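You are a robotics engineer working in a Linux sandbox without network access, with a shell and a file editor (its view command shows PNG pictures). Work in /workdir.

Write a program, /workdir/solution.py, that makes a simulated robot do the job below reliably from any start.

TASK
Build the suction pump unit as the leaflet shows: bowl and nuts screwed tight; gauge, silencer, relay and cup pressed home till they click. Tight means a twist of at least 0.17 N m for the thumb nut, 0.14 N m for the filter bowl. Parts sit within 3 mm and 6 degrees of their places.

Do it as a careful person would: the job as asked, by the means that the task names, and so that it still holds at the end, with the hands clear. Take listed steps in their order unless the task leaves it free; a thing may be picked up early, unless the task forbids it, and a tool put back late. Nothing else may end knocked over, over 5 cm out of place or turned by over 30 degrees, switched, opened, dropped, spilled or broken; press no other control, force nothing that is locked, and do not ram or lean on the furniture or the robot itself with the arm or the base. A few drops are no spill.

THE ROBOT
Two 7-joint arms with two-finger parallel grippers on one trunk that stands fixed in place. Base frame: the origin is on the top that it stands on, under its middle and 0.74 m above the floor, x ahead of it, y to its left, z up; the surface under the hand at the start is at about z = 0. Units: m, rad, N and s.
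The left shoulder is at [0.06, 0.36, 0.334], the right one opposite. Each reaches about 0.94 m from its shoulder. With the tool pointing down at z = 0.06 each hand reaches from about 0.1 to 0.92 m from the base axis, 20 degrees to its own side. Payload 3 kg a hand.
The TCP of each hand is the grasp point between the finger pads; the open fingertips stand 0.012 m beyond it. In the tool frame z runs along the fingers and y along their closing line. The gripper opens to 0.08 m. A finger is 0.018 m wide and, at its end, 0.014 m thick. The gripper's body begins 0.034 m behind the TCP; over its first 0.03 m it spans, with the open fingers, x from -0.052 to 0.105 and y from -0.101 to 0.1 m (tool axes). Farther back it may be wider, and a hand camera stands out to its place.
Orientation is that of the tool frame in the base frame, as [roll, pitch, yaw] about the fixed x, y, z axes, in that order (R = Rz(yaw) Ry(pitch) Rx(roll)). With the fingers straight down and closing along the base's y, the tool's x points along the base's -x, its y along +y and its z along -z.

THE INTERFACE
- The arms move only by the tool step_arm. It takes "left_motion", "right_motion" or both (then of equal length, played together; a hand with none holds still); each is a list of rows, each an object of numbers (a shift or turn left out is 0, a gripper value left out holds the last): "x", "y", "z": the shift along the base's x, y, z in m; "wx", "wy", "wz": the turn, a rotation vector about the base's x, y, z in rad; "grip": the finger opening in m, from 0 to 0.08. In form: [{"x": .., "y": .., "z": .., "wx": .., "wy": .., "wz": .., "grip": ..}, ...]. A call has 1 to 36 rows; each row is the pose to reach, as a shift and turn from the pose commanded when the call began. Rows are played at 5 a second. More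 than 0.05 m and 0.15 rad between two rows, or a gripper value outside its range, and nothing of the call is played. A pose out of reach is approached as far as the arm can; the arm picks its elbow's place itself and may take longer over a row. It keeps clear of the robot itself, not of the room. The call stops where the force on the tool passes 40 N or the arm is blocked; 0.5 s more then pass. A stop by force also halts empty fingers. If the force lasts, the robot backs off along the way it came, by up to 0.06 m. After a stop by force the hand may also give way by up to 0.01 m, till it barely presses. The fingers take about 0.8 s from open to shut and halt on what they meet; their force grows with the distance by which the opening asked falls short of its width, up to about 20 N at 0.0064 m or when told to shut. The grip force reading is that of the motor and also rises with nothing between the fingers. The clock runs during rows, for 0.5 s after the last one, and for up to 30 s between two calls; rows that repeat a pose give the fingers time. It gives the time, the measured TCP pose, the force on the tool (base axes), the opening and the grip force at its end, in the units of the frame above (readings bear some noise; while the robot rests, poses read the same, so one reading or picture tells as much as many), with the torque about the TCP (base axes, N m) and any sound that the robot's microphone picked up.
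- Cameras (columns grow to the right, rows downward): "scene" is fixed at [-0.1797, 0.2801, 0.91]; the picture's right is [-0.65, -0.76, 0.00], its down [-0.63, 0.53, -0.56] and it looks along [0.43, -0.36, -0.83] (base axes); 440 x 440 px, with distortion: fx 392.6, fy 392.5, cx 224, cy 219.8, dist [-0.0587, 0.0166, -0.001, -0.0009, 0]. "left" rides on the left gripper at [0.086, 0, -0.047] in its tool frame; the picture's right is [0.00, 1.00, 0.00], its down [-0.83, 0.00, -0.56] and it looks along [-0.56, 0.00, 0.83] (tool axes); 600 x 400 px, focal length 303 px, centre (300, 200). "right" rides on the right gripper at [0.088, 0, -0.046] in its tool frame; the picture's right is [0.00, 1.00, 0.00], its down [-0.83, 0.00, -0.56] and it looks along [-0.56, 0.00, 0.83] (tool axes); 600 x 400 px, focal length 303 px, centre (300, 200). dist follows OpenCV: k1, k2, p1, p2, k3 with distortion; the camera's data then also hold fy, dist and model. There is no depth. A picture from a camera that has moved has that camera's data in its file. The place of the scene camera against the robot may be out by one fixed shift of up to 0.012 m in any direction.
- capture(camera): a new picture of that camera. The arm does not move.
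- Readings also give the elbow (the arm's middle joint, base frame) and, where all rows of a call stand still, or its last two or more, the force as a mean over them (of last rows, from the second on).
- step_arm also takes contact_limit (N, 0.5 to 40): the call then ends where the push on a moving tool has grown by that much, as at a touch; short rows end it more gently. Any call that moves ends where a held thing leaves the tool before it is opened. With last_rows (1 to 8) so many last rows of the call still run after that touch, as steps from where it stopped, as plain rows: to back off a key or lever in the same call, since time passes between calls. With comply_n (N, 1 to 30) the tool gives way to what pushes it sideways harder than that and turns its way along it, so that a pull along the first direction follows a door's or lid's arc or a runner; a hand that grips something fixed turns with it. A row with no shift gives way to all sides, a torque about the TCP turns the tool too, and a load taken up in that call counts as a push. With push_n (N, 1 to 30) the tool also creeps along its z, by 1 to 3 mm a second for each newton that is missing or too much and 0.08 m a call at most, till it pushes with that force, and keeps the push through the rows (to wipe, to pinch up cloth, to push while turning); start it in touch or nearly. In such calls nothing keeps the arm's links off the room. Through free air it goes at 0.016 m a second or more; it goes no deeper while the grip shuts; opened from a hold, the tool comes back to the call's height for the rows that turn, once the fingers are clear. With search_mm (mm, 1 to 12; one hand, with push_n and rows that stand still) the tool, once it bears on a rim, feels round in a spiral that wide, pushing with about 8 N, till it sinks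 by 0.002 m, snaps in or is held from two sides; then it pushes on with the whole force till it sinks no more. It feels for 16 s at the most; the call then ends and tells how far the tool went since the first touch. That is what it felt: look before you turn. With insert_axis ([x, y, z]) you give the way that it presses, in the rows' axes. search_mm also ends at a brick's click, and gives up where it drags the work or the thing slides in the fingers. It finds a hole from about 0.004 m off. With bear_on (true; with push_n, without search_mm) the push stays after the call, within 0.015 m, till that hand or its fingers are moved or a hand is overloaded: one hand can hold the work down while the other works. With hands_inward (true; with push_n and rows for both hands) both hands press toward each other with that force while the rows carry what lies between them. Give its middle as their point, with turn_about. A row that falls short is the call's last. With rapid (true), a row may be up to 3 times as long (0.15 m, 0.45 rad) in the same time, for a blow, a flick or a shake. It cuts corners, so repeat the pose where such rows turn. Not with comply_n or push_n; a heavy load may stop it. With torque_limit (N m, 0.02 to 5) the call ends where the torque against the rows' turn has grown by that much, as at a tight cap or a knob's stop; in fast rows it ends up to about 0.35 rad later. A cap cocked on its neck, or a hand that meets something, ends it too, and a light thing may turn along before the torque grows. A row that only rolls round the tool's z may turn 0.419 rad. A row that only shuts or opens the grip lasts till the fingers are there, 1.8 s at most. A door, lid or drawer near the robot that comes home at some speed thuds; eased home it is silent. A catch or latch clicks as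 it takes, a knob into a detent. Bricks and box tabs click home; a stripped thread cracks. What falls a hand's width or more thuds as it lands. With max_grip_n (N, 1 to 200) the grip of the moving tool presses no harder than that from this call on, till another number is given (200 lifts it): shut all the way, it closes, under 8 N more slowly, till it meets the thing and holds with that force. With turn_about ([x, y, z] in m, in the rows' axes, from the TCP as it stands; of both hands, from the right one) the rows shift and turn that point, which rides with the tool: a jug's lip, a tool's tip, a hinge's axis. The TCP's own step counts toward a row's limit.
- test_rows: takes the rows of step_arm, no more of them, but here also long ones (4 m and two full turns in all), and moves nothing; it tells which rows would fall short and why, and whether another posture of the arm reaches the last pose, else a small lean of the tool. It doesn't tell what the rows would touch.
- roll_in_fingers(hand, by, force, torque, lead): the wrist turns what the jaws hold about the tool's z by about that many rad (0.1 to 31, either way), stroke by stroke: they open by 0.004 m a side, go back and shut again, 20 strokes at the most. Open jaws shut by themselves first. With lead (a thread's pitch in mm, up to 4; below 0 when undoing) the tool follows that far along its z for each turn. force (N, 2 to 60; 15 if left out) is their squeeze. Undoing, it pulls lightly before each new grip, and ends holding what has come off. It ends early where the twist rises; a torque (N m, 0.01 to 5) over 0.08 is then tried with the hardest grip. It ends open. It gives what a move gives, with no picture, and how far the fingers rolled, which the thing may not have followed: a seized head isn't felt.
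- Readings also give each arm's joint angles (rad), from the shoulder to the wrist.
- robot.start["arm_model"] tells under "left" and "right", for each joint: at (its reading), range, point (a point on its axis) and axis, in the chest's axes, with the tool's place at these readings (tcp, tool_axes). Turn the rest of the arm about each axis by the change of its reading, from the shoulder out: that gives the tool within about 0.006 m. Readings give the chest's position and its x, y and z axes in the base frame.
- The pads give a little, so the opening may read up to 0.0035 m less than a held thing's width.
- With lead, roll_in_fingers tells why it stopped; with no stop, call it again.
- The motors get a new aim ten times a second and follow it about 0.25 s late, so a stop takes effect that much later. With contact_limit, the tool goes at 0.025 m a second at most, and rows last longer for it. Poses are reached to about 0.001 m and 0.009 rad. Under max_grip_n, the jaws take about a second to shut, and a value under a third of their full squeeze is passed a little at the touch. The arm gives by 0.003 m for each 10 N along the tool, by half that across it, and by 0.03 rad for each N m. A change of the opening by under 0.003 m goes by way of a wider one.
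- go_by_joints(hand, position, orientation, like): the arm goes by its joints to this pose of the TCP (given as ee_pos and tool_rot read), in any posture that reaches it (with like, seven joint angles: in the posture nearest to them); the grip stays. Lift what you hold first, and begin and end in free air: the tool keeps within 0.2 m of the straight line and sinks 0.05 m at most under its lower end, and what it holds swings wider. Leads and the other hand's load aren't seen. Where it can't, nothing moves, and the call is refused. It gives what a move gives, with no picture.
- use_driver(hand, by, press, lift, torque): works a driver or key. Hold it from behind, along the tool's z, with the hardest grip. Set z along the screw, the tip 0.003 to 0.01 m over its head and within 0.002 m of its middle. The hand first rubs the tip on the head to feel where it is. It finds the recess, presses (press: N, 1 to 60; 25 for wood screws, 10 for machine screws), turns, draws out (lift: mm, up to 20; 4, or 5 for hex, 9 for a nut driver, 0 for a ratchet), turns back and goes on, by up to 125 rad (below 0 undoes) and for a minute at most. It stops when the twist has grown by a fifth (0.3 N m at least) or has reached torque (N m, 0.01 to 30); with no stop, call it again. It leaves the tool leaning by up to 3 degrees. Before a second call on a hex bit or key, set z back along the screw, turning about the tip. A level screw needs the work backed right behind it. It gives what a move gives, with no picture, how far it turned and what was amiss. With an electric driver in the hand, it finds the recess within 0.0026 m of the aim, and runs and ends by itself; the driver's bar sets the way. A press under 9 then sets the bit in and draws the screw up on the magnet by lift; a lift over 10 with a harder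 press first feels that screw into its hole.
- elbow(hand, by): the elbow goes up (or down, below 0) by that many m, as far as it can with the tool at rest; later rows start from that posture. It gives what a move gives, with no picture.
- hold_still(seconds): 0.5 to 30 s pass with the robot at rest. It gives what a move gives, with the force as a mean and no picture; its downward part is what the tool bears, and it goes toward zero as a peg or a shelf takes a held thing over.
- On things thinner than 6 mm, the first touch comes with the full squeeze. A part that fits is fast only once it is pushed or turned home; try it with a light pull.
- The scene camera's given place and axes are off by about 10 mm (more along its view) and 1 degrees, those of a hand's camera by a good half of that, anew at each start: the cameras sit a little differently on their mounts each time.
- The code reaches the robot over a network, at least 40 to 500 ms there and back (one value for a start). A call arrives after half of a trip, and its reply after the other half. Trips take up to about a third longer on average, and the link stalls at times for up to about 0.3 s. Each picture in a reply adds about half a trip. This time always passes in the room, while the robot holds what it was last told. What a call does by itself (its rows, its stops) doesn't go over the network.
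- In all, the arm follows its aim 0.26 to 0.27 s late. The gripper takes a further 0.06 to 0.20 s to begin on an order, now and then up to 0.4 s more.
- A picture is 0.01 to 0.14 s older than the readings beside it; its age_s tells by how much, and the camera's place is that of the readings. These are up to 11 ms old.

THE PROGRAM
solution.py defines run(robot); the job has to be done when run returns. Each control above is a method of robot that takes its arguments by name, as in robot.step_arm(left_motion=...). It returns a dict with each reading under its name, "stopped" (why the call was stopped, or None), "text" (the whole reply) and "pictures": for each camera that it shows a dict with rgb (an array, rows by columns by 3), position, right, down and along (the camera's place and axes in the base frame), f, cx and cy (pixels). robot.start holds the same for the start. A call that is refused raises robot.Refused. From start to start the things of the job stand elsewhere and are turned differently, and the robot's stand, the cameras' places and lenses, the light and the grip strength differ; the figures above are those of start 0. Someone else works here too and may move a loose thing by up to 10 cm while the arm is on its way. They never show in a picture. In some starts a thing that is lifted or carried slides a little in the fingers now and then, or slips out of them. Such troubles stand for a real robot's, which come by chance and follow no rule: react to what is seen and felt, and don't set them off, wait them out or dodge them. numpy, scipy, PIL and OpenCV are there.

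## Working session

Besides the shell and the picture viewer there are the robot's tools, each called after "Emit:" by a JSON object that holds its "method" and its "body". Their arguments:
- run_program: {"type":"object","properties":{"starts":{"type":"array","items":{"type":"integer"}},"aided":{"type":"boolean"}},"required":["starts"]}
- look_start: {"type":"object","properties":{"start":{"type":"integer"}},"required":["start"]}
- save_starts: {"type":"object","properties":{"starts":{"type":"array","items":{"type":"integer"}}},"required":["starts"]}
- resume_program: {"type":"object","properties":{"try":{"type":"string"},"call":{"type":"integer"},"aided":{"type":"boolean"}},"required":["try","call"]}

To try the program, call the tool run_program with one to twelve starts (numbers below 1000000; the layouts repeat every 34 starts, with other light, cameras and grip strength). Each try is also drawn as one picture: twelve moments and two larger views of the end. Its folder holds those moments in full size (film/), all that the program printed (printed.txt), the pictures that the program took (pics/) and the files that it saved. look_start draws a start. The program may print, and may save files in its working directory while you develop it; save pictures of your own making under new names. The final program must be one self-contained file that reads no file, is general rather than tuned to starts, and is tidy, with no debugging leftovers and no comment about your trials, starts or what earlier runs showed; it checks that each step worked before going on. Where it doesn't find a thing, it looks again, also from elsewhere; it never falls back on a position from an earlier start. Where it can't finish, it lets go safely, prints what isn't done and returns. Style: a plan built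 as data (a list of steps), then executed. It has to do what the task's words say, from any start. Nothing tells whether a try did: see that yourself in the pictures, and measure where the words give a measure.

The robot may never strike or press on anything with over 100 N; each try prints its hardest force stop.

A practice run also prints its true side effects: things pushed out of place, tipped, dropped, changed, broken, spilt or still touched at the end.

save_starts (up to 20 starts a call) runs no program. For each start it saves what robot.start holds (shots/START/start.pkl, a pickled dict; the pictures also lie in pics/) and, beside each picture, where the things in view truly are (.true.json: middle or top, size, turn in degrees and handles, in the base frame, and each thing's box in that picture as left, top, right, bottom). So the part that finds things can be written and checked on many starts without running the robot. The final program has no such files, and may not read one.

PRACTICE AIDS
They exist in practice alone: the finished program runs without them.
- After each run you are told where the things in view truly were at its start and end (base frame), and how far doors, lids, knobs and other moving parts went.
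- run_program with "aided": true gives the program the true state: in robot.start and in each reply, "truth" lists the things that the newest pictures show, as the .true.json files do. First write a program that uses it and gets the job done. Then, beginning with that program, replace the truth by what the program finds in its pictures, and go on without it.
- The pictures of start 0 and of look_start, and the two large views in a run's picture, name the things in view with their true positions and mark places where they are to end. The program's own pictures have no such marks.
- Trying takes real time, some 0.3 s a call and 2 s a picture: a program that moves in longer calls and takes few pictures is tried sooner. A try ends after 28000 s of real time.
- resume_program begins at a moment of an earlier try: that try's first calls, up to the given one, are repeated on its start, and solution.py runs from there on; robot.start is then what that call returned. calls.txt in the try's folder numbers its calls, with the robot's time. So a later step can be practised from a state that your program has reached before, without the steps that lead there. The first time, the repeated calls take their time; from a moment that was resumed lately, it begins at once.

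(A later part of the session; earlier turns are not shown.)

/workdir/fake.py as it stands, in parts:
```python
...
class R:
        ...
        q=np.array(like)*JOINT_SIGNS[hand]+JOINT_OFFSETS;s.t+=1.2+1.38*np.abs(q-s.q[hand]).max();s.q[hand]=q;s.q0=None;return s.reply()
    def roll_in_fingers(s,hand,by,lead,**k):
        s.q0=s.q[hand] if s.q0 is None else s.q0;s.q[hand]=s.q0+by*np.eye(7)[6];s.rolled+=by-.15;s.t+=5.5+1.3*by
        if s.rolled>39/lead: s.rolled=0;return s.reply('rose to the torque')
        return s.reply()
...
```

Emit:
{"method": "run_program", "body": {"starts": [69,70,72,76,77,81,78,79,82,95,99,100], "aided": true}}

```text
start 69: the program ran to its end; ended at 2041 s after 423 calls; force stops 0; side effects: none; picture: runs/023_start69/film.png
truly, at the start (base frame, m): pump chassis middle [0.275, -0.19, 0.041], turned 8.0 degrees; rubber pad middle [0.394, 0.218, 0.006], turned 83.0 degrees; vacuum pump middle [0.435, -0.041, 0.035], turned 118.0 degrees; clamp plate middle [0.44, 0.075, 0.023], turned -89.0 degrees; filter element middle [0.459, -0.289, 0.015], turned -77.0 degrees; thumb nut middle [0.47, -0.198, 0.007], turned 173.0 degrees; thumb nut middle [0.278, 0.027, 0.015], turned 141.0 degrees; thumb nut middle [0.119, -0.022, 0.007], turned -149.0 degrees; filter bowl middle [0.253, -0.351, 0.032], turned 63.0 degrees; vacuum gauge middle [0.439, -0.481, 0.021], turned -54.0 degrees; bronze silencer middle [0.426, -0.541, 0.008], turned 13.0 degrees; relay middle [0.285, 0.116, 0.024], turned -160.0 degrees; suction cup middle [0.35, -0.491, 0.014], turned -147.0 degrees; leaflet middle [0.645, -0.212, 0.154], turned -84.0 degrees; small parts board middle [0.335, -0.395, 0.014], turned -90.0 degrees; large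 parts board middle [0.355, 0.074, 0.01], turned -89.0 degrees
truly, at the end (base frame, m): pump chassis middle [0.271, -0.182, 0.041], turned 4.0 degrees; vacuum pump middle [0.218, -0.144, 0.051], turned -176.0 degrees; clamp plate middle [0.217, -0.145, 0.045], turned 4.0 degrees; filter element middle [0.459, -0.289, 0.015], turned -77.0 degrees; valve coil middle [0.14, -0.435, 0.015], turned -36.0 degrees; thumb nut middle [0.47, -0.198, 0.007], turned 173.0 degrees; thumb nut middle [0.278, 0.027, 0.015], turned 141.0 degrees; thumb nut middle [0.168, -0.148, 0.054], turned -57.0 degrees; filter bowl middle [0.253, -0.351, 0.032], turned 63.0 degrees; vacuum gauge middle [0.439, -0.481, 0.021], turned -54.0 degrees; bronze silencer middle [0.426, -0.541, 0.008], turned 13.0 degrees; relay middle [0.286, 0.116, 0.024], turned -160.0 degrees; suction cup middle [0.35, -0.491, 0.014], turned -147.0 degrees
Stopped: the thumb nut is not tight. Not done: thumb nut, thumb nut, valve coil, filter element, thumb nut, filter bowl, bronze silencer, vacuum gauge, suction cup, relay

start 70: the program crashed; ended at 85 s after 50 calls; force stops 0; side effects: none; picture: runs/023_start70/film.png
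truly, at the start (base frame, m): pump chassis middle [0.318, -0.122, 0.041], turned -89.0 degrees; rubber pad middle [0.32, 0.286, 0.006], turned -149.0 degrees; vacuum pump middle [0.281, 0.049, 0.038], turned -70.0 degrees; clamp plate middle [0.43, 0.13, 0.023], turned -90.0 degrees; filter element middle [0.459, -0.197, 0.015], turned -169.0 degrees; valve coil middle [0.124, -0.251, 0.015], turned 65.0 degrees; thumb nut middle [0.209, -0.004, 0.007], turned -108.0 degrees; thumb nut middle [0.133, 0.113, 0.007], turned -100.0 degrees; thumb nut middle [0.269, 0.125, 0.015], turned 113.0 degrees; filter bowl middle [0.443, -0.06, 0.024], turned -93.0 degrees; vacuum gauge middle [0.221, -0.395, 0.021], turned -13.0 degrees; bronze silencer middle [0.212, -0.135, 0.022], turned -76.0 degrees; relay middle [0.169, -0.163, 0.016], turned 165.0 degrees; suction cup middle [0.426, -0.494, 0.014], turned 52.0 degrees; leaflet middle [0.631, -0.097, 0.154], turned -97.0 degrees; small parts board middle [0.351, -0.349, 0.014], turned -95.0 degrees
truly, at the end (base frame, m): pump chassis middle [0.318, -0.122, 0.041], turned -89.0 degrees; rubber pad middle [0.32, 0.286, 0.006], turned -149.0 degrees; vacuum pump middle [0.281, 0.049, 0.038], turned -70.0 degrees; clamp plate middle [0.43, 0.13, 0.023], turned -90.0 degrees; filter element middle [0.459, -0.197, 0.015], turned -169.0 degrees; valve coil middle [0.124, -0.251, 0.015], turned 65.0 degrees; thumb nut middle [0.209, -0.004, 0.007], turned -108.0 degrees; thumb nut middle [0.133, 0.113, 0.007], turned -100.0 degrees; thumb nut middle [0.269, 0.125, 0.015], turned 113.0 degrees; filter bowl middle [0.443, -0.06, 0.024], turned -93.0 degrees; vacuum gauge middle [0.221, -0.395, 0.021], turned -13.0 degrees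; bronze silencer middle [0.212, -0.135, 0.022], turned -76.0 degrees; relay middle [0.169, -0.163, 0.016], turned 165.0 degrees; suction cup middle [0.426, -0.494, 0.014], turned 52.0 degrees; small parts board middle [0.351, -0.349, 0.014], turned -95.0 degrees; leaflet middle [0.631, -0.097, 0.154], turned -97.0 degrees
Traceback (most recent call last):
  File "solution.py", line 2590, in run
    plain_run(robot)
    ~~~~~~~~~^^^^^^^
  File "solution.py", line 2393, in run
    fitter.persist(fitter.bench.survey)
    ~~~~~~~~~~~~~~^^^^^^^^^^^^^^^^^^^^^
  File "solution.py", line 2046, in persist
    return action()
  File "solution.py", line 2564, in logged_survey
    plain_survey(self)
    ~~~~~~~~~~~~^^^^^^
  File "solution.py", line 2482, in outer
    r = inner(*a, **k)
  File "solution.py", line 1531, in survey
    self.notice(view, KINDS)
    ~~~~~~~~~~~^^^^^^^^^^^^^
  File "solution.py", line 1592, in notice
    for score, thing in sightings(view, name, allowed):
                        ~~~~~~~~~^^^^^^^^^^^^^^^^^^^^^
  File "solution.py", line 1092, in sightings
    best, scores = search(kind, [view], shift(spots - anchors) @ poses, offsets, 2)
                   ~~~~~~^^^^^^^^^^^^^^^^^^^^^^^^^^^^^^^^^^^^^^^^^^^^^^^^^^^^^^^^^^
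  File "solution.py", line 1049, in search
    total *= likeness(view, kind.shape, facing(view, poses, kind), shifts)[:, index.ravel()] + 0.01
             ~~~~~~~~^^^^^^^^^^^^^^^^^^^^^^^^^^^^^^^^^^^^^^^^^^^^^^^^^^^^^
  File "solution.py", line 1011, in likeness
    paint, edges, clear = scan(view, shape, poses, shifts)
                          ~~~~^^^^^^^^^^^^^^^^^^^^^^^^^^^^
  File "solution.py", line 995, in scan
    for part in zip(*[template(shape, tuple(d)) for d in directions]))
                      ~~~~~~~~^^^^^^^^^^^^^^^^^
  File "solution.py", line 978, in template
    edges = spread(np.ones(len(points)), count)[0]
            ~~~~~~^^^^^^^^^^^^^^^^^^^^^^^^^^^^^
  File "solution.py", line 126, in spread
    marks = (np.arange(count) + 0.5) * ends[-1] / count
                                       ~~~~^^^^
IndexError: index -1 is out of bounds for axis 0 with size 0

start 72: the program ran to its end; ended at 2636 s after 583 calls; force stops 0; side effects: none; picture: runs/023_start72/film.png
truly, at the start (base frame, m): pump chassis middle [0.309, -0.115, 0.041], turned -97.0 degrees; rubber pad middle [0.14, 0.017, 0.006], turned -71.0 degrees; vacuum pump middle [0.118, 0.238, 0.03], turned 105.0 degrees; clamp plate middle [0.43, 0.13, 0.023], turned -90.0 degrees; filter element middle [0.461, -0.016, 0.015], turned -121.0 degrees; valve coil middle [0.084, -0.194, 0.015], turned -45.0 degrees; thumb nut middle [0.328, 0.128, 0.015], turned 124.0 degrees; thumb nut middle [0.465, 0.037, 0.015], turned -151.0 degrees; filter bowl middle [0.463, -0.085, 0.024], turned -107.0 degrees; vacuum gauge middle [0.449, -0.317, 0.029], turned -115.0 degrees; bronze silencer middle [0.322, -0.288, 0.016], turned 59.0 degrees; suction cup middle [0.282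, -0.484, 0.014], turned 101.0 degrees; leaflet middle [0.618, -0.214, 0.154], turned -90.0 degrees; small parts board middle [0.335, -0.345, 0.014], turned -90.0 degrees; large parts board middle [0.345, 0.13, 0.01], turned -90.0 degrees
truly, at the end (base frame, m): pump chassis middle [0.308, -0.112, 0.041], turned -96.0 degrees; rubber pad middle [0.355, -0.067, 0.015], turned 174.0 degrees; vacuum pump middle [0.355, -0.067, 0.051], turned -97.0 degrees; clamp plate middle [0.355, -0.066, 0.045], turned -96.0 degrees; filter element middle [0.461, -0.016, 0.015], turned -121.0 degrees; valve coil middle [0.084, -0.194, 0.015], turned -45.0 degrees; thumb nut middle [0.328, 0.128, 0.015], turned 124.0 degrees; thumb nut middle [0.36, -0.017, 0.054], turned 179.0 degrees; filter bowl middle [0.463, -0.085, 0.024], turned -107.0 degrees; vacuum gauge middle [0.449, -0.317, 0.029], turned -115.0 degrees; bronze silencer middle [0.322, -0.288, 0.016], turned 59.0 degrees; suction cup middle [0.282, -0.484, 0.014], turned 101.0 degrees
Stopped: the thumb nut is not tight. Not done: thumb nut, thumb nut, valve coil, filter element, thumb nut, filter bowl, bronze silencer, vacuum gauge, suction cup, relay

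start 76: the program crashed; ended at 85 s after 50 calls; force stops 0; side effects: none; picture: runs/023_start76/film.png
truly, at the start (base frame, m): pump chassis middle [0.302, -0.265, 0.041], turned -93.0 degrees; rubber pad middle [0.107, 0.077, 0.011], turned -53.0 degrees; vacuum pump middle [0.107, 0.007, 0.034], turned 151.0 degrees; clamp plate middle [0.342, 0.0, 0.023], turned -85.0 degrees; filter element middle [0.182, -0.22, 0.015], turned -126.0 degrees; valve coil middle [0.321, -0.599, 0.013], turned 14.0 degrees; thumb nut middle [0.227, -0.099, 0.015], turned 121.0 degrees; thumb nut middle [0.432, -0.182, 0.007], turned 114.0 degrees; thumb nut middle [0.175, 0.035, 0.015], turned 36.0 degrees; vacuum gauge middle [0.432, -0.62, 0.021], turned 79.0 degrees; bronze silencer middle [0.414, -0.4, 0.022], turned -145.0 degrees; relay middle [0.135, -0.203, 0.016], turned 151.0 degrees; suction cup middle [0.325, -0.486, 0.022], turned 40.0 degrees; leaflet middle [0.644, -0.242, 0.154], turned -94.0 degrees; small parts board middle [0.335, -0.495, 0.014], turned -90.0 degrees; red plug middle [0.41, 0.174, 0.008], turned -90.0 degrees
truly, at the end (base frame, m): pump chassis middle [0.302, -0.265, 0.041], turned -93.0 degrees; rubber pad middle [0.107, 0.077, 0.011], turned -53.0 degrees; vacuum pump middle [0.107, 0.007, 0.034], turned 151.0 degrees; clamp plate middle [0.342, 0.0, 0.023], turned -85.0 degrees; filter element middle [0.182, -0.22, 0.015], turned -126.0 degrees; valve coil middle [0.321, -0.599, 0.013], turned 14.0 degrees; thumb nut middle [0.227, -0.099, 0.015], turned 121.0 degrees; thumb nut middle [0.432, -0.182, 0.007], turned 114.0 degrees; thumb nut middle [0.175, 0.035, 0.015], turned 36.0 degrees; vacuum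 gauge middle [0.432, -0.62, 0.021], turned 79.0 degrees; bronze silencer middle [0.414, -0.4, 0.022], turned -145.0 degrees; relay middle [0.135, -0.203, 0.016], turned 151.0 degrees; suction cup middle [0.325, -0.486, 0.022], turned 40.0 degrees; small parts board middle [0.335, -0.495, 0.014], turned -90.0 degrees; leaflet middle [0.644, -0.242, 0.154], turned -94.0 degrees; large parts board middle [0.258, -0.007, 0.01], turned -85.0 degrees
Traceback (most recent call last):
  File "solution.py", line 2590, in run
    plain_run(robot)
    ~~~~~~~~~^^^^^^^
  File "solution.py", line 2393, in run
    fitter.persist(fitter.bench.survey)
    ~~~~~~~~~~~~~~^^^^^^^^^^^^^^^^^^^^^
  File "solution.py", line 2046, in persist
    return action()
  File "solution.py", line 2564, in logged_survey
    plain_survey(self)
    ~~~~~~~~~~~~^^^^^^
  File "solution.py", line 2482, in outer
    r = inner(*a, **k)
  File "solution.py", line 1531, in survey
    self.notice(view, KINDS)
    ~~~~~~~~~~~^^^^^^^^^^^^^
  File "solution.py", line 1592, in notice
    for score, thing in sightings(view, name, allowed):
                        ~~~~~~~~~^^^^^^^^^^^^^^^^^^^^^
  File "solution.py", line 1092, in sightings
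    best, scores = search(kind, [view], shift(spots - anchors) @ poses, offsets, 2)
                   ~~~~~~^^^^^^^^^^^^^^^^^^^^^^^^^^^^^^^^^^^^^^^^^^^^^^^^^^^^^^^^^^
  File "solution.py", line 1049, in search
    total *= likeness(view, kind.shape, facing(view, poses, kind), shifts)[:, index.ravel()] + 0.01
             ~~~~~~~~^^^^^^^^^^^^^^^^^^^^^^^^^^^^^^^^^^^^^^^^^^^^^^^^^^^^^
  File "solution.py", line 1011, in likeness
    paint, edges, clear = scan(view, shape, poses, shifts)
                          ~~~~^^^^^^^^^^^^^^^^^^^^^^^^^^^^
  File "solution.py", line 995, in scan
    for part in zip(*[template(shape, tuple(d)) for d in directions]))
                      ~~~~~~~~^^^^^^^^^^^^^^^^^
  File "solution.py", line 978, in template
    edges = spread(np.ones(len(points)), count)[0]
            ~~~~~~^^^^^^^^^^^^^^^^^^^^^^^^^^^^^
  File "solution.py", line 126, in spread
    marks = (np.arange(count) + 0.5) * ends[-1] / count
                                       ~~~~^^^^
IndexError: index -1 is out of bounds for axis 0 with size 0

start 77: the program crashed; ended at 2106 s after 727 calls; force stops 0; side effects: none; picture: runs/023_start77/film.png
truly, at the start (base frame, m): pump chassis middle [0.306, -0.165, 0.041], turned -87.0 degrees; rubber pad middle [0.17, 0.049, 0.006], turned -66.0 degrees; vacuum pump middle [0.201, 0.221, 0.03], turned -103.0 degrees; clamp plate middle [0.43, 0.08, 0.023], turned -90.0 degrees; filter element middle [0.462, -0.499, 0.015], turned -41.0 degrees; valve coil middle [0.394, -0.51, 0.015], turned 24.0 degrees; thumb nut middle [0.478, -0.075, 0.007], turned -123.0 degrees; thumb nut middle [0.535, 0.14, 0.007], turned -170.0 degrees; thumb nut middle [0.172, -0.2, 0.007], turned -28.0 degrees;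 filter bowl middle [0.468, -0.341, 0.024], turned 162.0 degrees; vacuum gauge middle [0.177, -0.135, 0.021], turned -154.0 degrees; relay middle [0.47, -0.225, 0.016], turned 5.0 degrees; suction cup middle [0.216, -0.33, 0.022], turned 28.0 degrees; leaflet middle [0.631, -0.263, 0.154], turned -93.0 degrees; large parts board middle [0.345, 0.08, 0.01], turned -90.0 degrees; small parts board middle [0.29, -0.397, 0.014], turned -90.0 degrees
truly, at the end (base frame, m): pump chassis middle [0.304, -0.164, 0.041], turned -88.0 degrees; clamp plate middle [0.344, -0.112, 0.045], turned -88.0 degrees; filter element middle [0.263, -0.19, 0.048], turned -35.0 degrees; valve coil middle [0.266, -0.257, 0.052], turned 5.0 degrees; thumb nut middle [0.346, -0.162, 0.054], turned 157.0 degrees; thumb nut middle [0.266, -0.257, 0.073], turned 126.0 degrees; filter bowl middle [0.263, -0.19, 0.049], turned 149.0 degrees; vacuum gauge middle [0.177, -0.135, 0.021], turned -154.0 degrees; bronze silencer middle [0.168, -0.441, 0.022], turned 27.0 degrees; suction cup middle [0.216, -0.33, 0.022], turned 28.0 degrees; small parts board middle [0.29, -0.397, 0.014], turned -90.0 degrees; leaflet middle [0.631, -0.263, 0.154], turned -93.0 degrees
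)
    ~~~~~~~~~^^^^^^^
  File "solution.py", line 2395, in run
    fitter.carry_out(left[0])
    ~~~~~~~~~~~~~~~~^^^^^^^^^
  File "solution.py", line 2482, in outer
    r = inner(*a, **k)
  File "solution.py", line 2059, in carry_out
    self.persist(go_on)
    ~~~~~~~~~~~~^^^^^^^
  File "solution.py", line 2046, in persist
    return action()
  File "solution.py", line 2055, in go_on
    self.bring(step)
    ~~~~~~~~~~^^^^^^
  File "solution.py", line 2065, in bring
    part = self.held_part() if bench.held else bench.find(step.part)
                                               ~~~~~~~~~~^^^^^^^^^^^
  File "solution.py", line 2482, in outer
    r = inner(*a, **k)
  File "solution.py", line 1639, in find
    if thing := self.follow_leads(name):
                ~~~~~~~~~~~~~~~~~^^^^^^
  File "solution.py", line 1631, in follow_leads
    for thing in self.examine(max(leads, key=self.leads.get)):
                 ~~~~~~~~~~~~^^^^^^^^^^^^^^^^^^^^^^^^^^^^^^^^
  File "solution.py", line 2482, in outer
    r = inner(*a, **k)
  File "solution.py", line 1618, in examine
    score, thing = study(old.name, views, old.centre, occluders)
                   ~~~~~^^^^^^^^^^^^^^^^^^^^^^^^^^^^^^^^^^^^^^^^
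  File "solution.py", line 2482, in outer
    r = inner(*a, **k)
  File "solution.py", line 1134, in study
    thing = polish(Thing(name, kind.shape, pose), views, FREE, occluders)
  File "solution.py", line 1122, in polish
    pose = search(kind, views, thing.pose @ spin(spins), np.unique(offsets, axis=0))[0][0]
           ~~~~~~^^^^^^^^^^^^^^^^^^^^^^^^^^^^^^^^^^^^^^^^^^^^^^^^^^^^^^^^^^^^^^^^^^^
  File "solution.py", line 1049, in search
    total *= likeness(view, kind.shape, facing(view, poses, kind), shifts)[:, index.ravel()] + 0.01
             ~~~~~~~~^^^^^^^^^^^^^^^^^^^^^^^^^^^^^^^^^^^^^^^^^^^^^^^^^^^^^
  File "solution.py", line 1011, in likeness
    paint, edges, clear = scan(view, shape, poses, shifts)
                          ~~~~^^^^^^^^^^^^^^^^^^^^^^^^^^^^
  File "solution.py", line 995, in scan
    for part in zip(*[template(shape, tuple(d)) for d in directions]))
                      ~~~~~~~~^^^^^^^^^^^^^^^^^
  File "solution.py", line 978, in template
    edges = spread(np.ones(len(points)), count)[0]
            ~~~~~~^^^^^^^^^^^^^^^^^^^^^^^^^^^^^
  File "solution.py", line 126, in spread
    marks = (np.arange(count) + 0.5) * ends[-1] / count
                                       ~~~~^^^^
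IndexError: index -1 is out of bounds for axis 0 with size 0

start 81: the program crashed; ended at 2013 s after 636 calls; force stops 0; side effects: none; picture: runs/023_start81/film.png
truly, at the start (base frame, m): pump chassis middle [0.31, -0.17, 0.041], turned -90.0 degrees; rubber pad middle [0.106, 0.047, 0.006], turned -37.0 degrees; vacuum pump middle [0.481, -0.123, 0.03], turned -175.0 degrees; clamp plate middle [0.43, 0.08, 0.023], turned -90.0 degrees; filter element middle [0.413, -0.332, 0.015], turned 155.0 degrees; valve coil middle [0.164, -0.096, 0.015], turned 6.0 degrees; thumb nut middle [0.069, -0.065, 0.007], turned -121.0 degrees; thumb nut middle [0.227, 0.105, 0.015], turned -90.0 degrees; thumb nut middle [0.443, -0.197, 0.007], turned -171.0 degrees; filter bowl middle [0.401, -0.519, 0.024], turned 127.0 degrees; vacuum gauge middle [0.18, -0.194, 0.021], turned 114.0 degrees; bronze silencer middle [0.268, -0.531, 0.022], turned 160.0 degrees; relay middle [0.316, 0.006, 0.024], turned 123.0 degrees; suction cup middle [0.193, -0.345, 0.022], turned -24.0 degrees; leaflet middle [0.634, -0.116, 0.154], turned -90.0 degrees; small parts board middle [0.264, -0.402, 0.014], turned -91.0 degrees
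truly, at the end (base frame, m): pump chassis middle [0.309, -0.169, 0.041], turned -91.0 degrees; vacuum pump middle [0.351, -0.121, 0.051], turned -1.0 degrees; clamp plate middle [0.352, -0.119, 0.045], turned -91.0 degrees; filter element middle [0.267, -0.193, 0.048], turned 128.0 degrees; valve coil middle [0.266, -0.261, 0.052], turned -17.0 degrees; thumb nut middle [0.266, -0.261, 0.073], turned -169.0 degrees; thumb nut middle [0.351, -0.17, 0.054], turned -119.0 degrees; thumb nut middle [0.352, -0.07, 0.054], turned -148.0 degrees; filter bowl middle [0.267, -0.194, 0.049], turned 140.0 degrees; vacuum gauge middle [0.18, -0.194, 0.021], turned 114.0 degrees; bronze silencer middle [0.268, -0.531, 0.022], turned 160.0 degrees; relay middle [0.316, 0.006, 0.024], turned 123.0 degrees; suction cup middle [0.193, -0.345, 0.022], turned -24.0 degrees; small parts board middle [0.264, -0.402, 0.014], turned -91.0 degrees
aceback (most recent call last):
  File "<frozen runpy>", line 203, in _run_module_as_main
  File "<frozen runpy>", line 88, in _run_code
  File "solution.py", line 2590, in run
    plain_run(robot)
    ~~~~~~~~~^^^^^^^
  File "solution.py", line 2395, in run
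    fitter.carry_out(left[0])
    ~~~~~~~~~~~~~~~~^^^^^^^^^
  File "solution.py", line 2482, in outer
    r = inner(*a, **k)
  File "solution.py", line 2059, in carry_out
    self.persist(go_on)
    ~~~~~~~~~~~~^^^^^^^
  File "solution.py", line 2046, in persist
    return action()
  File "solution.py", line 2055, in go_on
    self.bring(step)
    ~~~~~~~~~~^^^^^^
  File "solution.py", line 2065, in bring
    part = self.held_part() if bench.held else bench.find(step.part)
                                               ~~~~~~~~~~^^^^^^^^^^^
  File "solution.py", line 2482, in outer
    r = inner(*a, **k)
  File "solution.py", line 1639, in find
    if thing := self.follow_leads(name):
                ~~~~~~~~~~~~~~~~~^^^^^^
  File "solution.py", line 1631, in follow_leads
    for thing in self.examine(max(leads, key=self.leads.get)):
                 ~~~~~~~~~~~~^^^^^^^^^^^^^^^^^^^^^^^^^^^^^^^^
  File "solution.py", line 2482, in outer
    r = inner(*a, **k)
  File "solution.py", line 1618, in examine
    score, thing = study(old.name, views, old.centre, occluders)
                   ~~~~~^^^^^^^^^^^^^^^^^^^^^^^^^^^^^^^^^^^^^^^^
  File "solution.py", line 2482, in outer
    r = inner(*a, **k)
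  File "solution.py", line 1137, in study
    results.append((merit(thing, views) * (1 + 0.05 * thing.axis[2] ** 9) * np.exp(-sunk / 0.01), thing))
                    ~~~~~^^^^^^^^^^^^^^
  File "solution.py", line 1058, in merit
    paint, _, clear = (part[0, 0] for part in scan(view, thing.shape, thing.pose[None]))
                                              ~~~~^^^^^^^^^^^^^^^^^^^^^^^^^^^^^^^^^^^^^
  File "solution.py", line 995, in scan
    for part in zip(*[template(shape, tuple(d)) for d in directions]))
                      ~~~~~~~~^^^^^^^^^^^^^^^^^
  File "solution.py", line 978, in template
    edges = spread(np.ones(len(points)), count)[0]
            ~~~~~~^^^^^^^^^^^^^^^^^^^^^^^^^^^^^
  File "solution.py", line 126, in spread
    marks = (np.arange(count) + 0.5) * ends[-1] / count
                                       ~~~~^^^^
IndexError: index -1 is out of bounds for axis 0 with size 0

start 78: the program ran to its end; ended at 3301 s after 1559 calls; force stops 1, the hardest at 55 N; side effects: none; picture: runs/023_start78/film.png
truly, at the start (base frame, m): pump chassis middle [0.31, -0.17, 0.041], turned -90.0 degrees; rubber pad middle [0.429, -0.024, 0.013], turned 54.0 degrees; vacuum pump middle [0.349, 0.215, 0.03], turned -33.0 degrees; clamp plate middle [0.43, 0.08, 0.023], turned -90.0 degrees; filter element middle [0.187, -0.091, 0.015], turned 134.0 degrees; valve coil middle [0.184, -0.398, 0.023], turned 169.0 degrees; thumb nut middle [0.16, 0.058, 0.007], turned 56.0 degrees; thumb nut middle [0.169, -0.212, 0.007], turned 37.0 degrees; thumb nut middle [0.554, 0.184, 0.007], turned 60.0 degrees; filter bowl middle [0.465, -0.523, 0.024], turned -90.0 degrees; vacuum gauge middle [0.254, -0.467, 0.029], turned 60.0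 degrees; bronze silencer middle [0.271, -0.363, 0.016], turned 87.0 degrees; relay middle [0.435, -0.283, 0.016], turned 6.0 degrees; suction cup middle [0.491, -0.362, 0.014], turned -100.0 degrees; leaflet middle [0.635, -0.23, 0.154], turned -91.0 degrees; small parts board middle [0.292, -0.405, 0.014], turned -91.0 degrees
truly, at the end (base frame, m): pump chassis middle [0.311, -0.168, 0.041], turned -90.0 degrees; vacuum pump middle [0.352, -0.119, 0.051], turned 90.0 degrees; clamp plate middle [0.352, -0.117, 0.045], turned -90.0 degrees; filter element middle [0.269, -0.194, 0.048], turned 147.0 degrees; valve coil middle [0.269, -0.26, 0.052], turned -85.0 degrees; thumb nut middle [0.353, -0.068, 0.054], turned -109.0 degrees; thumb nut middle [0.274, -0.218, 0.032], turned -97.0 degrees; thumb nut middle [0.353, -0.168, 0.054], turned 42.0 degrees; vacuum gauge middle [0.254, -0.467, 0.029], turned 60.0 degrees; bronze silencer middle [0.346, 0.015, 0.016], turned 49.0 degrees; relay middle [0.435, -0.283, 0.016], turned 6.0 degrees; suction cup middle [0.491, -0.362, 0.014], turned -100.0 degrees; large parts board middle [0.342, 0.079, 0.01], turned -90.0 degrees

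start 79: the program ran to its end; ended at 248 s after 146 calls; force stops 0; side effects: pump yoke is still touched; picture: runs/023_start79/film.png
truly, at the start (base frame, m): pump chassis middle [0.299, -0.18, 0.041], turned 175.0 degrees; rubber pad middle [0.077, 0.149, 0.006], turned 19.0 degrees; vacuum pump middle [0.343, 0.101, 0.038], turned 14.0 degrees; clamp plate middle [0.43, 0.08, 0.023], turned -90.0 degrees; filter element middle [0.183, -0.357, 0.015], turned 92.0 degrees; valve coil middle [0.163, -0.427, 0.015], turned 27.0 degrees; thumb nut middle [0.105, -0.015, 0.007], turned -28.0 degrees; thumb nut middle [0.441, 0.187, 0.01], turned 120.0 degrees; thumb nut middle [0.228, 0.088, 0.015], turned 159.0 degrees; filter bowl middle [0.335, -0.529, 0.024], turned 0.0 degrees; vacuum gauge middle [0.497, -0.313, 0.021], turned -87.0 degrees; bronze silencer middle [0.276, -0.376, 0.016], turned -91.0 degrees; relay middle [0.293, -0.06, 0.016], turned -107.0 degrees; suction cup middle [0.405, -0.499, 0.014], turned -66.0 degrees; leaflet middle [0.643, -0.142, 0.154], turned -92.0 degrees; large parts board middle [0.345, 0.08, 0.01], turned -90.0 degrees
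truly, at the end (base frame, m): pump chassis middle [0.299, -0.18, 0.041], turned 175.0 degrees; rubber pad middle [0.345, -0.226, 0.015], turned -95.0 degrees; vacuum pump middle [0.345, -0.227, 0.051], turned 85.0 degrees; clamp plate middle [0.45, 0.15, 0.128], turned 13.0 degrees; filter element middle [0.183, -0.357, 0.015], turned 92.0 degrees; valve coil middle [0.163, -0.427, 0.015], turned 27.0 degrees; thumb nut middle [0.105, -0.015, 0.007], turned -28.0 degrees; thumb nut middle [0.441, 0.187, 0.01], turned 120.0 degrees; thumb nut middle [0.228, 0.088, 0.015], turned 159.0 degrees; filter bowl middle [0.335, -0.529, 0.024], turned 0.0 degrees; vacuum gauge middle [0.497, -0.313, 0.021], turned -87.0 degrees; bronze silencer middle [0.276, -0.376, 0.016], turned -91.0 degrees; relay middle [0.293, -0.06, 0.016], turned -107.0 degrees; suction cup middle [0.405, -0.499, 0.014], turned -66.0 degrees; red plug middle [0.41, 0.274, 0.008], turned -90.0 degrees; large parts board middle [0.345, 0.08, 0.01], turned -90.0 degrees
Stopped: the left arm found no way. Not done: clamp plate, thumb nut, thumb nut, valve coil, filter element, thumb nut, filter bowl, bronze silencer, vacuum gauge, suction cup, relay
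While clearing the hands: the left arm found no way.
While clearing the hands: the left arm found no way.

start 82: the program ran to its end; ended at 970 s after 492 calls; force stops 0; side effects: none; picture: runs/023_start82/film.png
truly, at the start (base frame, m): pump chassis middle [0.31, -0.27, 0.041], turned -90.0 degrees; rubber pad middle [0.455, 0.088, 0.012], turned 98.0 degrees; vacuum pump middle [0.148, -0.117, 0.03], turned 32.0 degrees; clamp plate middle [0.43, -0.02, 0.023], turned -90.0 degrees; filter element middle [0.505, -0.49, 0.015], turned -108.0 degrees; thumb nut middle [0.376, 0.08, 0.015], turned 66.0 degrees; thumb nut middle [0.371, -0.132, 0.011], turned -3.0 degrees; thumb nut middle [0.444, -0.191, 0.007], turned 162.0 degrees; filter bowl middle [0.29, -0.517, 0.032], turned -25.0 degrees; vacuum gauge middle [0.187, -0.439, 0.021], turned -162.0 degrees; bronze silencer middle [0.33, -0.569, 0.016], turned -146.0 degrees; relay middle [0.189, -0.297, 0.016], turned -154.0 degrees; suction cup middle [0.495, -0.523, 0.011], turned -7.0 degrees; leaflet middle [0.651, -0.303, 0.154], turned -88.0 degrees; small parts board middle [0.335, -0.495, 0.014], turned -90.0 degrees; large parts board middle [0.345, -0.019, 0.01], turned -90.0 degrees
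truly, at the end (base frame, m): pump chassis middle [0.31, -0.27, 0.041], turned -90.0 degrees; rubber pad middle [0.352, -0.22, 0.015], turned 90.0 degrees; vacuum pump middle [0.351, -0.22, 0.051], turned 0.0 degrees; clamp plate middle [0.259, 0.032, 0.011], turned -61.0 degrees; filter element middle [0.505, -0.49, 0.015], turned -108.0 degrees; thumb nut middle [0.18, -0.069, 0.007], turned 100.0 degrees; filter bowl middle [0.29, -0.517, 0.032], turned -25.0 degrees; vacuum gauge middle [0.187, -0.439, 0.021], turned -162.0 degrees; bronze silencer middle [0.33, -0.569, 0.016], turned -146.0 degrees; relay middle [0.189, -0.297, 0.016], turned -154.0 degrees; suction cup middle [0.495, -0.523, 0.011], turned -7.0 degrees
Stopped: the hands have no room at the clamp plate. Not done: clamp plate, thumb nut, thumb nut, valve coil, filter element, thumb nut, filter bowl, bronze silencer, vacuum gauge, suction cup, relay

start 95: the program ran to its end; ended at 2409 s after 604 calls; force stops 0; side effects: none; picture: runs/023_start95/film.png
truly, at the start (base frame, m): pump chassis middle [0.303, -0.167, 0.041], turned -95.0 degrees; rubber pad middle [0.211, 0.232, 0.006], turned -94.0 degrees; vacuum pump middle [0.349, 0.13, 0.038], turned -67.0 degrees; clamp plate middle [0.43, 0.08, 0.023], turned -90.0 degrees; filter element middle [0.448, -0.411, 0.023], turned 173.0 degrees; valve coil middle [0.448, -0.335, 0.023], turned 79.0 degrees; thumb nut middle [0.1, -0.197, 0.007], turned -130.0 degrees; filter bowl middle [0.11, -0.13, 0.024], turned 174.0 degrees; vacuum gauge middle [0.316, -0.34, 0.029], turned 47.0 degrees; relay middle [0.129, -0.017, 0.016], turned -84.0 degrees; suction cup middle [0.323, -0.52, 0.014], turned -68.0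 degrees; leaflet middle [0.635, -0.173, 0.154], turned -87.0 degrees; red plug middle [0.41, 0.274, 0.008], turned -90.0 degrees; small parts board middle [0.335, -0.395, 0.014], turned -90.0 degrees; red plug middle [0.41, 0.346, 0.008], turned -90.0 degrees; large parts board middle [0.345, 0.08, 0.01], turned -90.0 degrees
truly, at the end (base frame, m): pump chassis middle [0.302, -0.165, 0.041], turned -95.0 degrees; rubber pad middle [0.348, -0.12, 0.015], turned 175.0 degrees; vacuum pump middle [0.348, -0.119, 0.051], turned 85.0 degrees; clamp plate middle [0.349, -0.118, 0.045], turned -95.0 degrees; filter element middle [0.448, -0.411, 0.023], turned 173.0 degrees; valve coil middle [0.448, -0.335, 0.023], turned 79.0 degrees; thumb nut middle [0.1, -0.197, 0.007], turned -130.0 degrees; thumb nut middle [0.352, -0.069, 0.054], turned -75.0 degrees; filter bowl middle [0.11, -0.13, 0.024], turned 174.0 degrees; vacuum gauge middle [0.316, -0.34, 0.029], turned 47.0 degrees; bronze silencer middle [0.214, -0.347, 0.022], turned -28.0 degrees; relay middle [0.129, -0.017, 0.016], turned -84.0 degrees; suction cup middle [0.323, -0.52, 0.014], turned -68.0 degrees
Stopped: the thumb nut is not tight. Not done: thumb nut, thumb nut, valve coil, filter element, thumb nut, filter bowl, bronze silencer, vacuum gauge, suction cup, relay

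start 99: the program ran to its end; ended at 666 s after 375 calls; force stops 0; side effects: none; picture: runs/023_start99/film.png
truly, at the start (base frame, m): pump chassis middle [0.31, -0.17, 0.041], turned -90.0 degrees; rubber pad middle [0.331, 0.071, 0.014], turned 50.0 degrees; vacuum pump middle [0.197, 0.094, 0.034], turned -33.0 degrees; clamp plate middle [0.43, 0.08, 0.023], turned -90.0 degrees; filter element middle [0.191, -0.27, 0.015], turned 25.0 degrees; valve coil middle [0.458, -0.072, 0.015], turned 97.0 degrees; thumb nut middle [0.45, 0.187, 0.01], turned 59.0 degrees; thumb nut middle [0.252, 0.241, 0.007], turned -87.0 degrees; thumb nut middle [0.17, -0.072, 0.007], turned 59.0 degrees; filter bowl middle [0.132, -0.144, 0.024], turned -158.0 degrees; vacuum gauge middle [0.186, -0.343, 0.014], turned 141.0 degrees; bronze silencer middle [0.354, -0.497, 0.022], turned -90.0 degrees; relay middle [0.174, 0.033, 0.016], turned -100.0 degrees; suction cup middle [0.314, -0.529, 0.014], turned 100.0 degrees; leaflet middle [0.63, -0.082, 0.154], turned -92.0 degrees; small parts board middle [0.336, -0.395, 0.014], turned -90.0 degrees
truly, at the end (base frame, m): pump chassis middle [0.31, -0.17, 0.041], turned -90.0 degrees; vacuum pump middle [0.352, -0.12, 0.055], turned 2.0 degrees; clamp plate middle [0.281, 0.116, 0.011], turned -120.0 degrees; filter element middle [0.191, -0.27, 0.015], turned 25.0 degrees; valve coil middle [0.301, -0.367, 0.023], turned 7.0 degrees; thumb nut middle [0.45, 0.187, 0.01], turned 57.0 degrees; thumb nut middle [0.34, 0.293, 0.007], turned -118.0 degrees; thumb nut middle [0.17, -0.072, 0.007], turned 59.0 degrees; filter bowl middle [0.132, -0.144, 0.024], turned -158.0 degrees; vacuum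 gauge middle [0.186, -0.343, 0.014], turned 141.0 degrees; bronze silencer middle [0.354, -0.497, 0.022], turned -90.0 degrees; relay middle [0.502, -0.467, 0.016], turned 20.0 degrees; suction cup middle [0.314, -0.529, 0.014], turned 100.0 degrees
Stopped: the hands have no room at the clamp plate. Not done: clamp plate, thumb nut, thumb nut, valve coil, filter element, thumb nut, filter bowl, bronze silencer, vacuum gauge, suction cup, relay

start 100: the program ran to its end; ended at 2006 s after 711 calls; force stops 0; side effects: none; picture: runs/023_start100/film.png
truly, at the start (base frame, m): pump chassis middle [0.31, -0.17, 0.041], turned -90.0 degrees; rubber pad middle [0.33, 0.078, 0.014], turned 17.0 degrees; vacuum pump middle [0.136, -0.215, 0.03], turned 100.0 degrees; clamp plate middle [0.434, 0.091, 0.023], turned -88.0 degrees; filter element middle [0.351, -0.528, 0.015], turned -112.0 degrees; valve coil middle [0.176, -0.278, 0.015], turned -93.0 degrees; thumb nut middle [0.189, 0.207, 0.007], turned -165.0 degrees; thumb nut middle [0.244, -0.013, 0.015], turned 146.0 degrees; thumb nut middle [0.106, 0.047, 0.007], turned 117.0 degrees; filter bowl middle [0.123, -0.134, 0.024], turned 42.0 degrees; vacuum gauge middle [0.381, -0.438, 0.029], turned -106.0 degrees; bronze silencer middle [0.452, -0.216, 0.022], turned -114.0 degrees; relay middle [0.426, -0.022, 0.021], turned -38.0 degrees; suction cup middle [0.394, -0.547, 0.014], turned 171.0 degrees; small parts board middle [0.368, -0.391, 0.014], turned -91.0 degrees; leaflet middle [0.641, -0.128, 0.154], turned -89.0 degrees
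truly, at the end (base frame, m): pump chassis middle [0.31, -0.169, 0.041], turned -90.0 degrees; vacuum pump middle [0.352, -0.119, 0.051], turned 0.0 degrees; clamp plate middle [0.351, -0.119, 0.045], turned -90.0 degrees; filter element middle [0.351, -0.528, 0.015], turned -112.0 degrees; valve coil middle [0.176, -0.278, 0.015], turned -93.0 degrees; thumb nut middle [0.189, 0.207, 0.007], turned -165.0 degrees; thumb nut middle [0.352, -0.069, 0.054], turned 102.0 degrees; thumb nut middle [0.279, 0.075, 0.015], turned 125.0 degrees; filter bowl middle [0.123, -0.134, 0.024], turned 42.0 degrees; vacuum gauge middle [0.381, -0.438, 0.029], turned -106.0 degrees; bronze silencer middle [0.452, -0.216, 0.022], turned -114.0 degrees; relay middle [0.426, -0.022, 0.021], turned -38.0 degrees; suction cup middle [0.394, -0.547, 0.014], turned 171.0 degrees
Stopped: the thumb nut would not go on. Not done: thumb nut, thumb nut, valve coil, filter element, thumb nut, filter bowl, bronze silencer, vacuum gauge, suction cup, relay
```

```bash
cd /workdir; for d in runs/023_*; do n=$(basename $d); mkdir -p keep/$n; cp -r $d/pics $d/*.pkl $d/log.txt keep/$n/; done; df -h /workdir | tail -1; for s in 69 77 81; do echo == $s; grep -E 'roll_in|screw|SITS at .*(nut|bowl)|!!' runs/023_start$s/log.txt | sed -E 's/ +/ /g; s/roll_in_fingers //; s/\[.fingers rolled: ([0-9.]+)., .strokes: ([0-9]+)./\1 \2/; s/, .stopped.*//' | cut -c1-150 | awk '/\. [lr] >/{n++; if(n%4!=0 && $0!~/STOP/) next} {print}' | head -32; done
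```

```text
/dev/vda        252G  5.9G   76G   8% /
== 69
 27 53 2 !! travel right ([-1.923 -0.963 -0.772 -2.403 -0.103 1.087 0.202], [-2.155 -0.811 -0.632 -2.407 -0.042 1.103 0.002], [-2.453 -0.692 -0.42 -2.
157 365 28 SITS at 53.7 <thumb nut [171 -163 60] t0 y-67 err[0.7 -0.6 0.2]> <chassis [276 -190 41] t0 y8 err[0.7 0.2 -0.2]>
157 365 28 screw thumb nut
157 365 28 screwing = (l:g0/17.0/w23 t0 c1.7, 1.8)
170 421 28 . l > [170.1 -162.3 64.8] F [ 0. 0. -0.] o35.3 g0 1.798 2] q7 2.08
178 469 28 . l > [170.0 -162.1 65.2] F [ 1. -0. 1.] o35.5 g0 1.798 2] q7 2.07
186 518 28 . l > [170.2 -162.1 65.5] F [-0. -0. 0.] o35.8 g0 1.798 2] q7 2.06
194 565 28 . l > [169.7 -160.9 64.5] F [ 1. -0. -0.] o37.6 g0 1.798 2] q7 2.04
202 613 29 . l > [169.9 -161.8 65.0] F [-0. 0. -0.] o37.4 g0 1.798 2] q7 2.05
210 664 29 . l > [169.6 -160.4 64.8] F [ 1. -0. -0.] o37.2 g0 1.798 2] q7 2.04
218 716 29 . l > [167.0 -157.5 65.7] F [-0. 0. 0.] o37.4 g0 1.798 2] q7 2.04
227 762 29 SITS at 48.0 <thumb nut [170 -158 55] t0 y-68 err[-0.5 -0.2 0.5]> <chassis [274 -187 41] t0 y7 err[0.1 1.0 -0.2]>
227 762 29 !! screw the thumb nut is not tight
227 762 29 screw thumb nut
227 762 29 screwing = (l:g0/17.0/w23 t0 c1.8, 1.8)
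234 783 29 . l > [169.9 -158.3 65.3] F [-1. 0. 0.] o35.1 g0 1.798 2] q7 2.00
242 836 29 . l > [168.5 -156.2 65.2] F [ 0. 0. -0.] o35.4 g0 1.798 2] q7 1.84
250 900 29 . l > [168.8 -156.1 66.1] F [-0. 0. -1.] o35.0 g0 1.798 3] q7 1.42
258 981 29 . l > [166.8 -153.3 64.5] F [-1. 0. -1.] o34.8 g0 1.798 3] q7 1.80
266 1068 30 . l > [166.5 -152.3 65.1] F [ 0. -1. -0.] o35.9 g0 1.798 3] q7 1.79
274 1155 30 . l > [158.7 -147.7 67.6] F [0. 0. 0.] o35.2 g0 1.798 3] q7 1.84
282 1234 30 . l > [167.4 -153.8 66.2] F [ 0. 0. -0.] o35.5 g0 1.798 2] q7 1.82
290 1304 30 . l > [165.2 -152.4 66.3] F [-0. -0. -0.] o35.5 g0 1.798 2] q7 1.81
297 1354 30 SITS at 48.7 <thumb nut [169 -153 55] t0 y-69 err[0.3 0.7 1.2]> <chassis [273 -185 41] t0 y6 err[0.2 0.5 -0.2]>
297 1354 30 !! screw the thumb nut is not tight
297 1354 30 screw thumb nut
297 1354 30 screwing = (l:g0/17.0/w23 t0 c1.2, 1.05)
306 1384 30 . l > [169.4 -153.3 65.2] F [0. 0. 0.] o37.4 g0 1.047 1] q7 1.74
314 1426 30 . l > [168.5 -152.7 65.1] F [-0. -0. -1.] o37.4 g0 1.047 1] q7 1.66
322 1474 31 . l > [167.9 -151.8 65.4] F [-1. -0. 0.] o36.5 g0 1.047 1] q7 1.65
330 1523 31 . l > [168.8 -151.4 65.1] F [ 0. -0. -0.] o36.7 g0 1.047 1] q7 1.64
338 1571 31 . l > [167.6 -150.7 65.9] F [0. 0. 1.] o37.6 g0 1.047 1] q7 1.63
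== 77
161 332 28 !! close_on right <thumb nut [535 140 7] t0 y48 err[-8.9 51.5 -0.5]> [535.1 140.5 17.0] 0.0232 the fingers missed the thumb nut
202 414 33 SITS at 55.7 <thumb nut [343 -62 62] t0 y-87 err[-0.1 0.7 2.2]> <chassis [306 -164 41] t0 y-87 err[0.2 0.7 -0.2]>
202 414 33 screw thumb nut
202 414 33 screwing = (l:g0/17.0/w23 t0 c1.3, 1.8)
214 467 33 . l > [343.4 -62.7 65.4] F [ 0. -1. 0.] o37.1 g0 ['head pan, tilt: [-0.206, 1.075]', 'fingers rolled: 1.798', 'strokes: 2'] q7 1.15
222 514 33 . l > [342.8 -62.9 65.4] F [-0. -0. 0.] o37.2 g0 ['head pan, tilt: [-0.206, 1.075]', 'fingers rolled: 1.798', 'strokes: 2'] q7 1.14
230 562 33 . l > [343.3 -62.6 65.4] F [ 0. -0. 0.] o37.0 g0 ['head pan, tilt: [-0.206, 1.075]', 'fingers rolled: 1.798', 'strokes: 2'] q7 1.13
238 609 34 . l > [342.6 -63.3 65.1] F [ 0. -1. 0.] o36.7 g0 ['head pan, tilt: [-0.206, 1.075]', 'fingers rolled: 1.798', 'strokes: 2'] q7 1.12
246 655 34 . l > [342.2 -64.3 64.6] F [-0. -0. -0.] o36.8 g0 ['head pan, tilt: [-0.206, 1.075]', 'fingers rolled: 1.798', 'strokes: 2'] q7 1.12
254 710 34 . l > [342.0 -62.6 65.2] F [0. 1. 0.] o36.4 g0 STOP the twist at the wrist rose to the torque asked for ['head pan, tilt: [-0.206, 1.075]',
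256 713 34 SITS at 49.0 <thumb nut [343 -62 55] t0 y-87 err[0.5 -0.2 1.5]> <chassis [306 -164 41] t0 y-87 err[0.6 -0.2 -0.2]>
285 769 36 SITS at 54.3 <thumb nut [347 -162 61] t0 y-87 err[0.5 -0.2 0.8]> <chassis [306 -165 41] t0 y-87 err[0.5 -0.5 -0.2]>
285 769 36 screw thumb nut
285 769 36 screwing = (l:g0/17.0/w23 t0 c1.3, 1.8)
297 821 37 . l > [347.0 -162.4 65.2] F [-0. -1. -0.] o36.9 g0 ['head pan, tilt: [-0.206, 1.075]', 'fingers rolled: 1.798', 'strokes: 2'] q7 1.09
305 868 37 . l > [348.1 -161.7 64.9] F [-1. -0. -0.] o36.7 g0 ['head pan, tilt: [-0.206, 1.075]', 'fingers rolled: 1.798', 'strokes: 2'] q7 1.09
313 917 37 . l > [346.5 -163.1 64.7] F [ 1. -0. -0.] o36.8 g0 ['head pan, tilt: [-0.206, 1.075]', 'fingers rolled: 1.798', 'strokes: 2'] q7 1.07
321 966 37 . l > [347.5 -161.8 65.7] F [ 0. 0. -1.] o36.8 g0 ['head pan, tilt: [-0.206, 1.075]', 'fingers rolled: 1.798', 'strokes: 2'] q7 1.08
329 1013 37 . l > [347.5 -161.5 65.8] F [ 1. -0. 1.] o37.0 g0 ['head pan, tilt: [-0.206, 1.075]', 'fingers rolled: 1.798', 'strokes: 2'] q7 1.07
337 1061 37 . l > [347.8 -162.1 65.1] F [1. 0. 0.] o36.3 g0 ['head pan, tilt: [-0.206, 1.075]', 'fingers rolled: 1.798', 'strokes: 2'] q7 1.07
345 1112 37 . l > [347.3 -161.8 65.2] F [ 0. -1. -0.] o35.2 g0 ['head pan, tilt: [-0.206, 1.075]', 'fingers rolled: 1.798', 'strokes: 2'] q7 1.07
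354 1158 37 SITS at 48.0 <thumb nut [348 -162 55] t0 y-87 err[0.2 -0.1 0.5]> <chassis [306 -164 41] t0 y-87 err[0.2 -0.4 -0.2]>
354 1158 37 !! screw the thumb nut is not tight
354 1158 37 screw thumb nut
354 1158 38 screwing = (l:g0/17.0/w23 t0 c1.8, 1.8)
360 1191 38 . l > [347.8 -161.7 63.1] F [-0. -0. -1.] o36.6 g0 STOP the twist at the wrist rose to the torque asked for ['head pan, tilt: [-0.206, 1.0
362 1194 38 SITS at 48.5 <thumb nut [348 -162 55] t0 y-87 err[-0.2 -0.3 1.0]> <chassis [306 -165 41] t0 y-87 err[-0.1 -0.6 -0.2]>
510 1446 54 !! travel right ([ 0.812 0.131 0.284 -2.613 0.063 2.996 -0.238], [ 1.056 0.126 0.065 -2.609 0.2 2.992 -0.34 ], [ 0.855 0.223 0.196 -2.316 
581 1559 57 SITS at 72.9 <thumb nut [268 -259 79] t0 y-87 err[-0.6 -0.6 0.4]> <chassis [305 -165 41] t0 y-87 err[-0.6 -0.5 -0.2]>
581 1559 57 screw thumb nut
581 1559 57 screwing = (l:g0/17.0/w23 t0 c0.7, 2.7)
593 1617 57 . l > [268.3 -258.1 84.4] F [ 0. -0. 0.] o35.6 g0 ['head pan, tilt: [-0.206, 1.075]', 'fingers rolled: 2.705', 'strokes: 2'] q7 2.27
== 81
190 363 26 SITS at 54.3 <thumb nut [352 -70 61] t0 y-30 err[0.6 -0.2 0.8]> <chassis [310 -170 41] t0 y-90 err[0.1 -0.4 -0.2]>
190 363 26 screw thumb nut
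190 363 26 screwing = (l:g0/17.0/w23 t0 c1.5, 1.8)
202 413 26 . l > [351.1 -69.8 65.5] F [-1. -1. -0.] o37.2 g0 1.798 2] q7 1.20
210 460 26 . l > [351.0 -70.1 64.8] F [-0. -0. 0.] o37.0 g0 1.798 2] q7 1.19
218 506 26 . l > [350.4 -70.4 65.6] F [-0. 0. 0.] o37.1 g0 1.798 2] q7 1.18
226 552 26 . l > [351.9 -69.5 64.3] F [ 0. -1. -0.] o37.6 g0 1.798 2] q7 1.18
234 597 26 . l > [351.3 -69.6 65.4] F [-0. 0. 0.] o37.7 g0 1.798 2] q7 1.18
238 627 26 . l > [351.7 -69.8 65.1] F [0. 0. 1.] o35.6 g0 STOP the twist at the wrist rose to the torque asked for 0.559 2
240 630 26 SITS at 48.2 <thumb nut [351 -70 55] t0 y-30 err[-0.5 -1.2 0.7]> <chassis [310 -170 41] t0 y-90 err[-0.3 -0.3 -0.2]>
270 682 29 SITS at 54.2 <thumb nut [352 -170 61] t0 y90 err[-0.2 0.3 0.7]> <chassis [310 -170 41] t0 y-90 err[-0.2 0.3 -0.2]>
270 682 29 screw thumb nut
270 682 29 screwing = (l:g0/17.0/w23 t0 c1.5, 1.8)
281 719 29 . l > [351.7 -169.6 64.7] F [-0. -0. 0.] o37.2 g0 1.798 2] q7 1.16
289 765 29 . l > [352.2 -169.2 65.7] F [0. 1. 0.] o37.0 g0 1.798 2] q7 1.14
297 812 29 . l > [351.7 -169.8 64.4] F [ 0. 0. -1.] o37.1 g0 1.798 2] q7 1.14
305 858 29 . l > [352.3 -169.4 66.2] F [-0. 0. 1.] o37.3 g0 1.798 2] q7 1.12
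313 905 29 . l > [352.2 -169.3 64.7] F [-0. -0. -0.] o37.1 g0 1.798 2] q7 1.13
321 953 29 . l > [352.1 -169.5 65.7] F [-0. -0. -1.] o37.2 g0 1.798 2] q7 1.13
329 1004 30 . l > [352.7 -169.9 65.7] F [0. 0. 0.] o35.0 g0 1.798 2] q7 1.14
337 1079 30 . l > [352.6 -168.8 65.1] F [-0. -0. -1.] o34.7 g0 1.798 3] q7 1.11
342 1106 30 SITS at 48.0 <thumb nut [353 -169 54] t0 y90 err[0.7 -0.1 0.5]> <chassis [311 -169 41] t0 y-90 err[0.7 -0.2 -0.2]>
342 1106 30 !! screw the thumb nut is not tight
342 1106 30 screw thumb nut
342 1106 30 screwing = (l:g0/17.0/w23 t0 c1.9, 1.8)
353 1164 30 . l > [353.0 -169.8 64.4] F [-1. 0. -1.] o37.3 g0 STOP the twist at the wrist rose to the torque asked for 0.908 2
355 1167 30 SITS at 48.2 <thumb nut [353 -169 55] t0 y90 err[-0.2 -0.1 0.7]> <chassis [311 -169 41] t0 y-90 err[-0.2 -0.2 -0.2]>
497 1423 40 SITS at 74.4 <thumb nut [269 -261 81] t0 y-30 err[0.4 -0.2 1.9]> <chassis [311 -169 41] t0 y-90 err[0.1 -0.1 -0.2]>
497 1423 40 screw thumb nut
497 1423 40 screwing = (l:g0/17.0/w23 t0 c0.8, 2.7)
510 1484 41 . l > [269.1 -260.6 84.6] F [-0. 0. 0.] o36.0 g0 2.705 2] q7 2.57
518 1538 41 . l > [268.5 -261.3 84.3] F [-0. 0. 0.] o37.3 g0 2.705 2] q7 2.56
```

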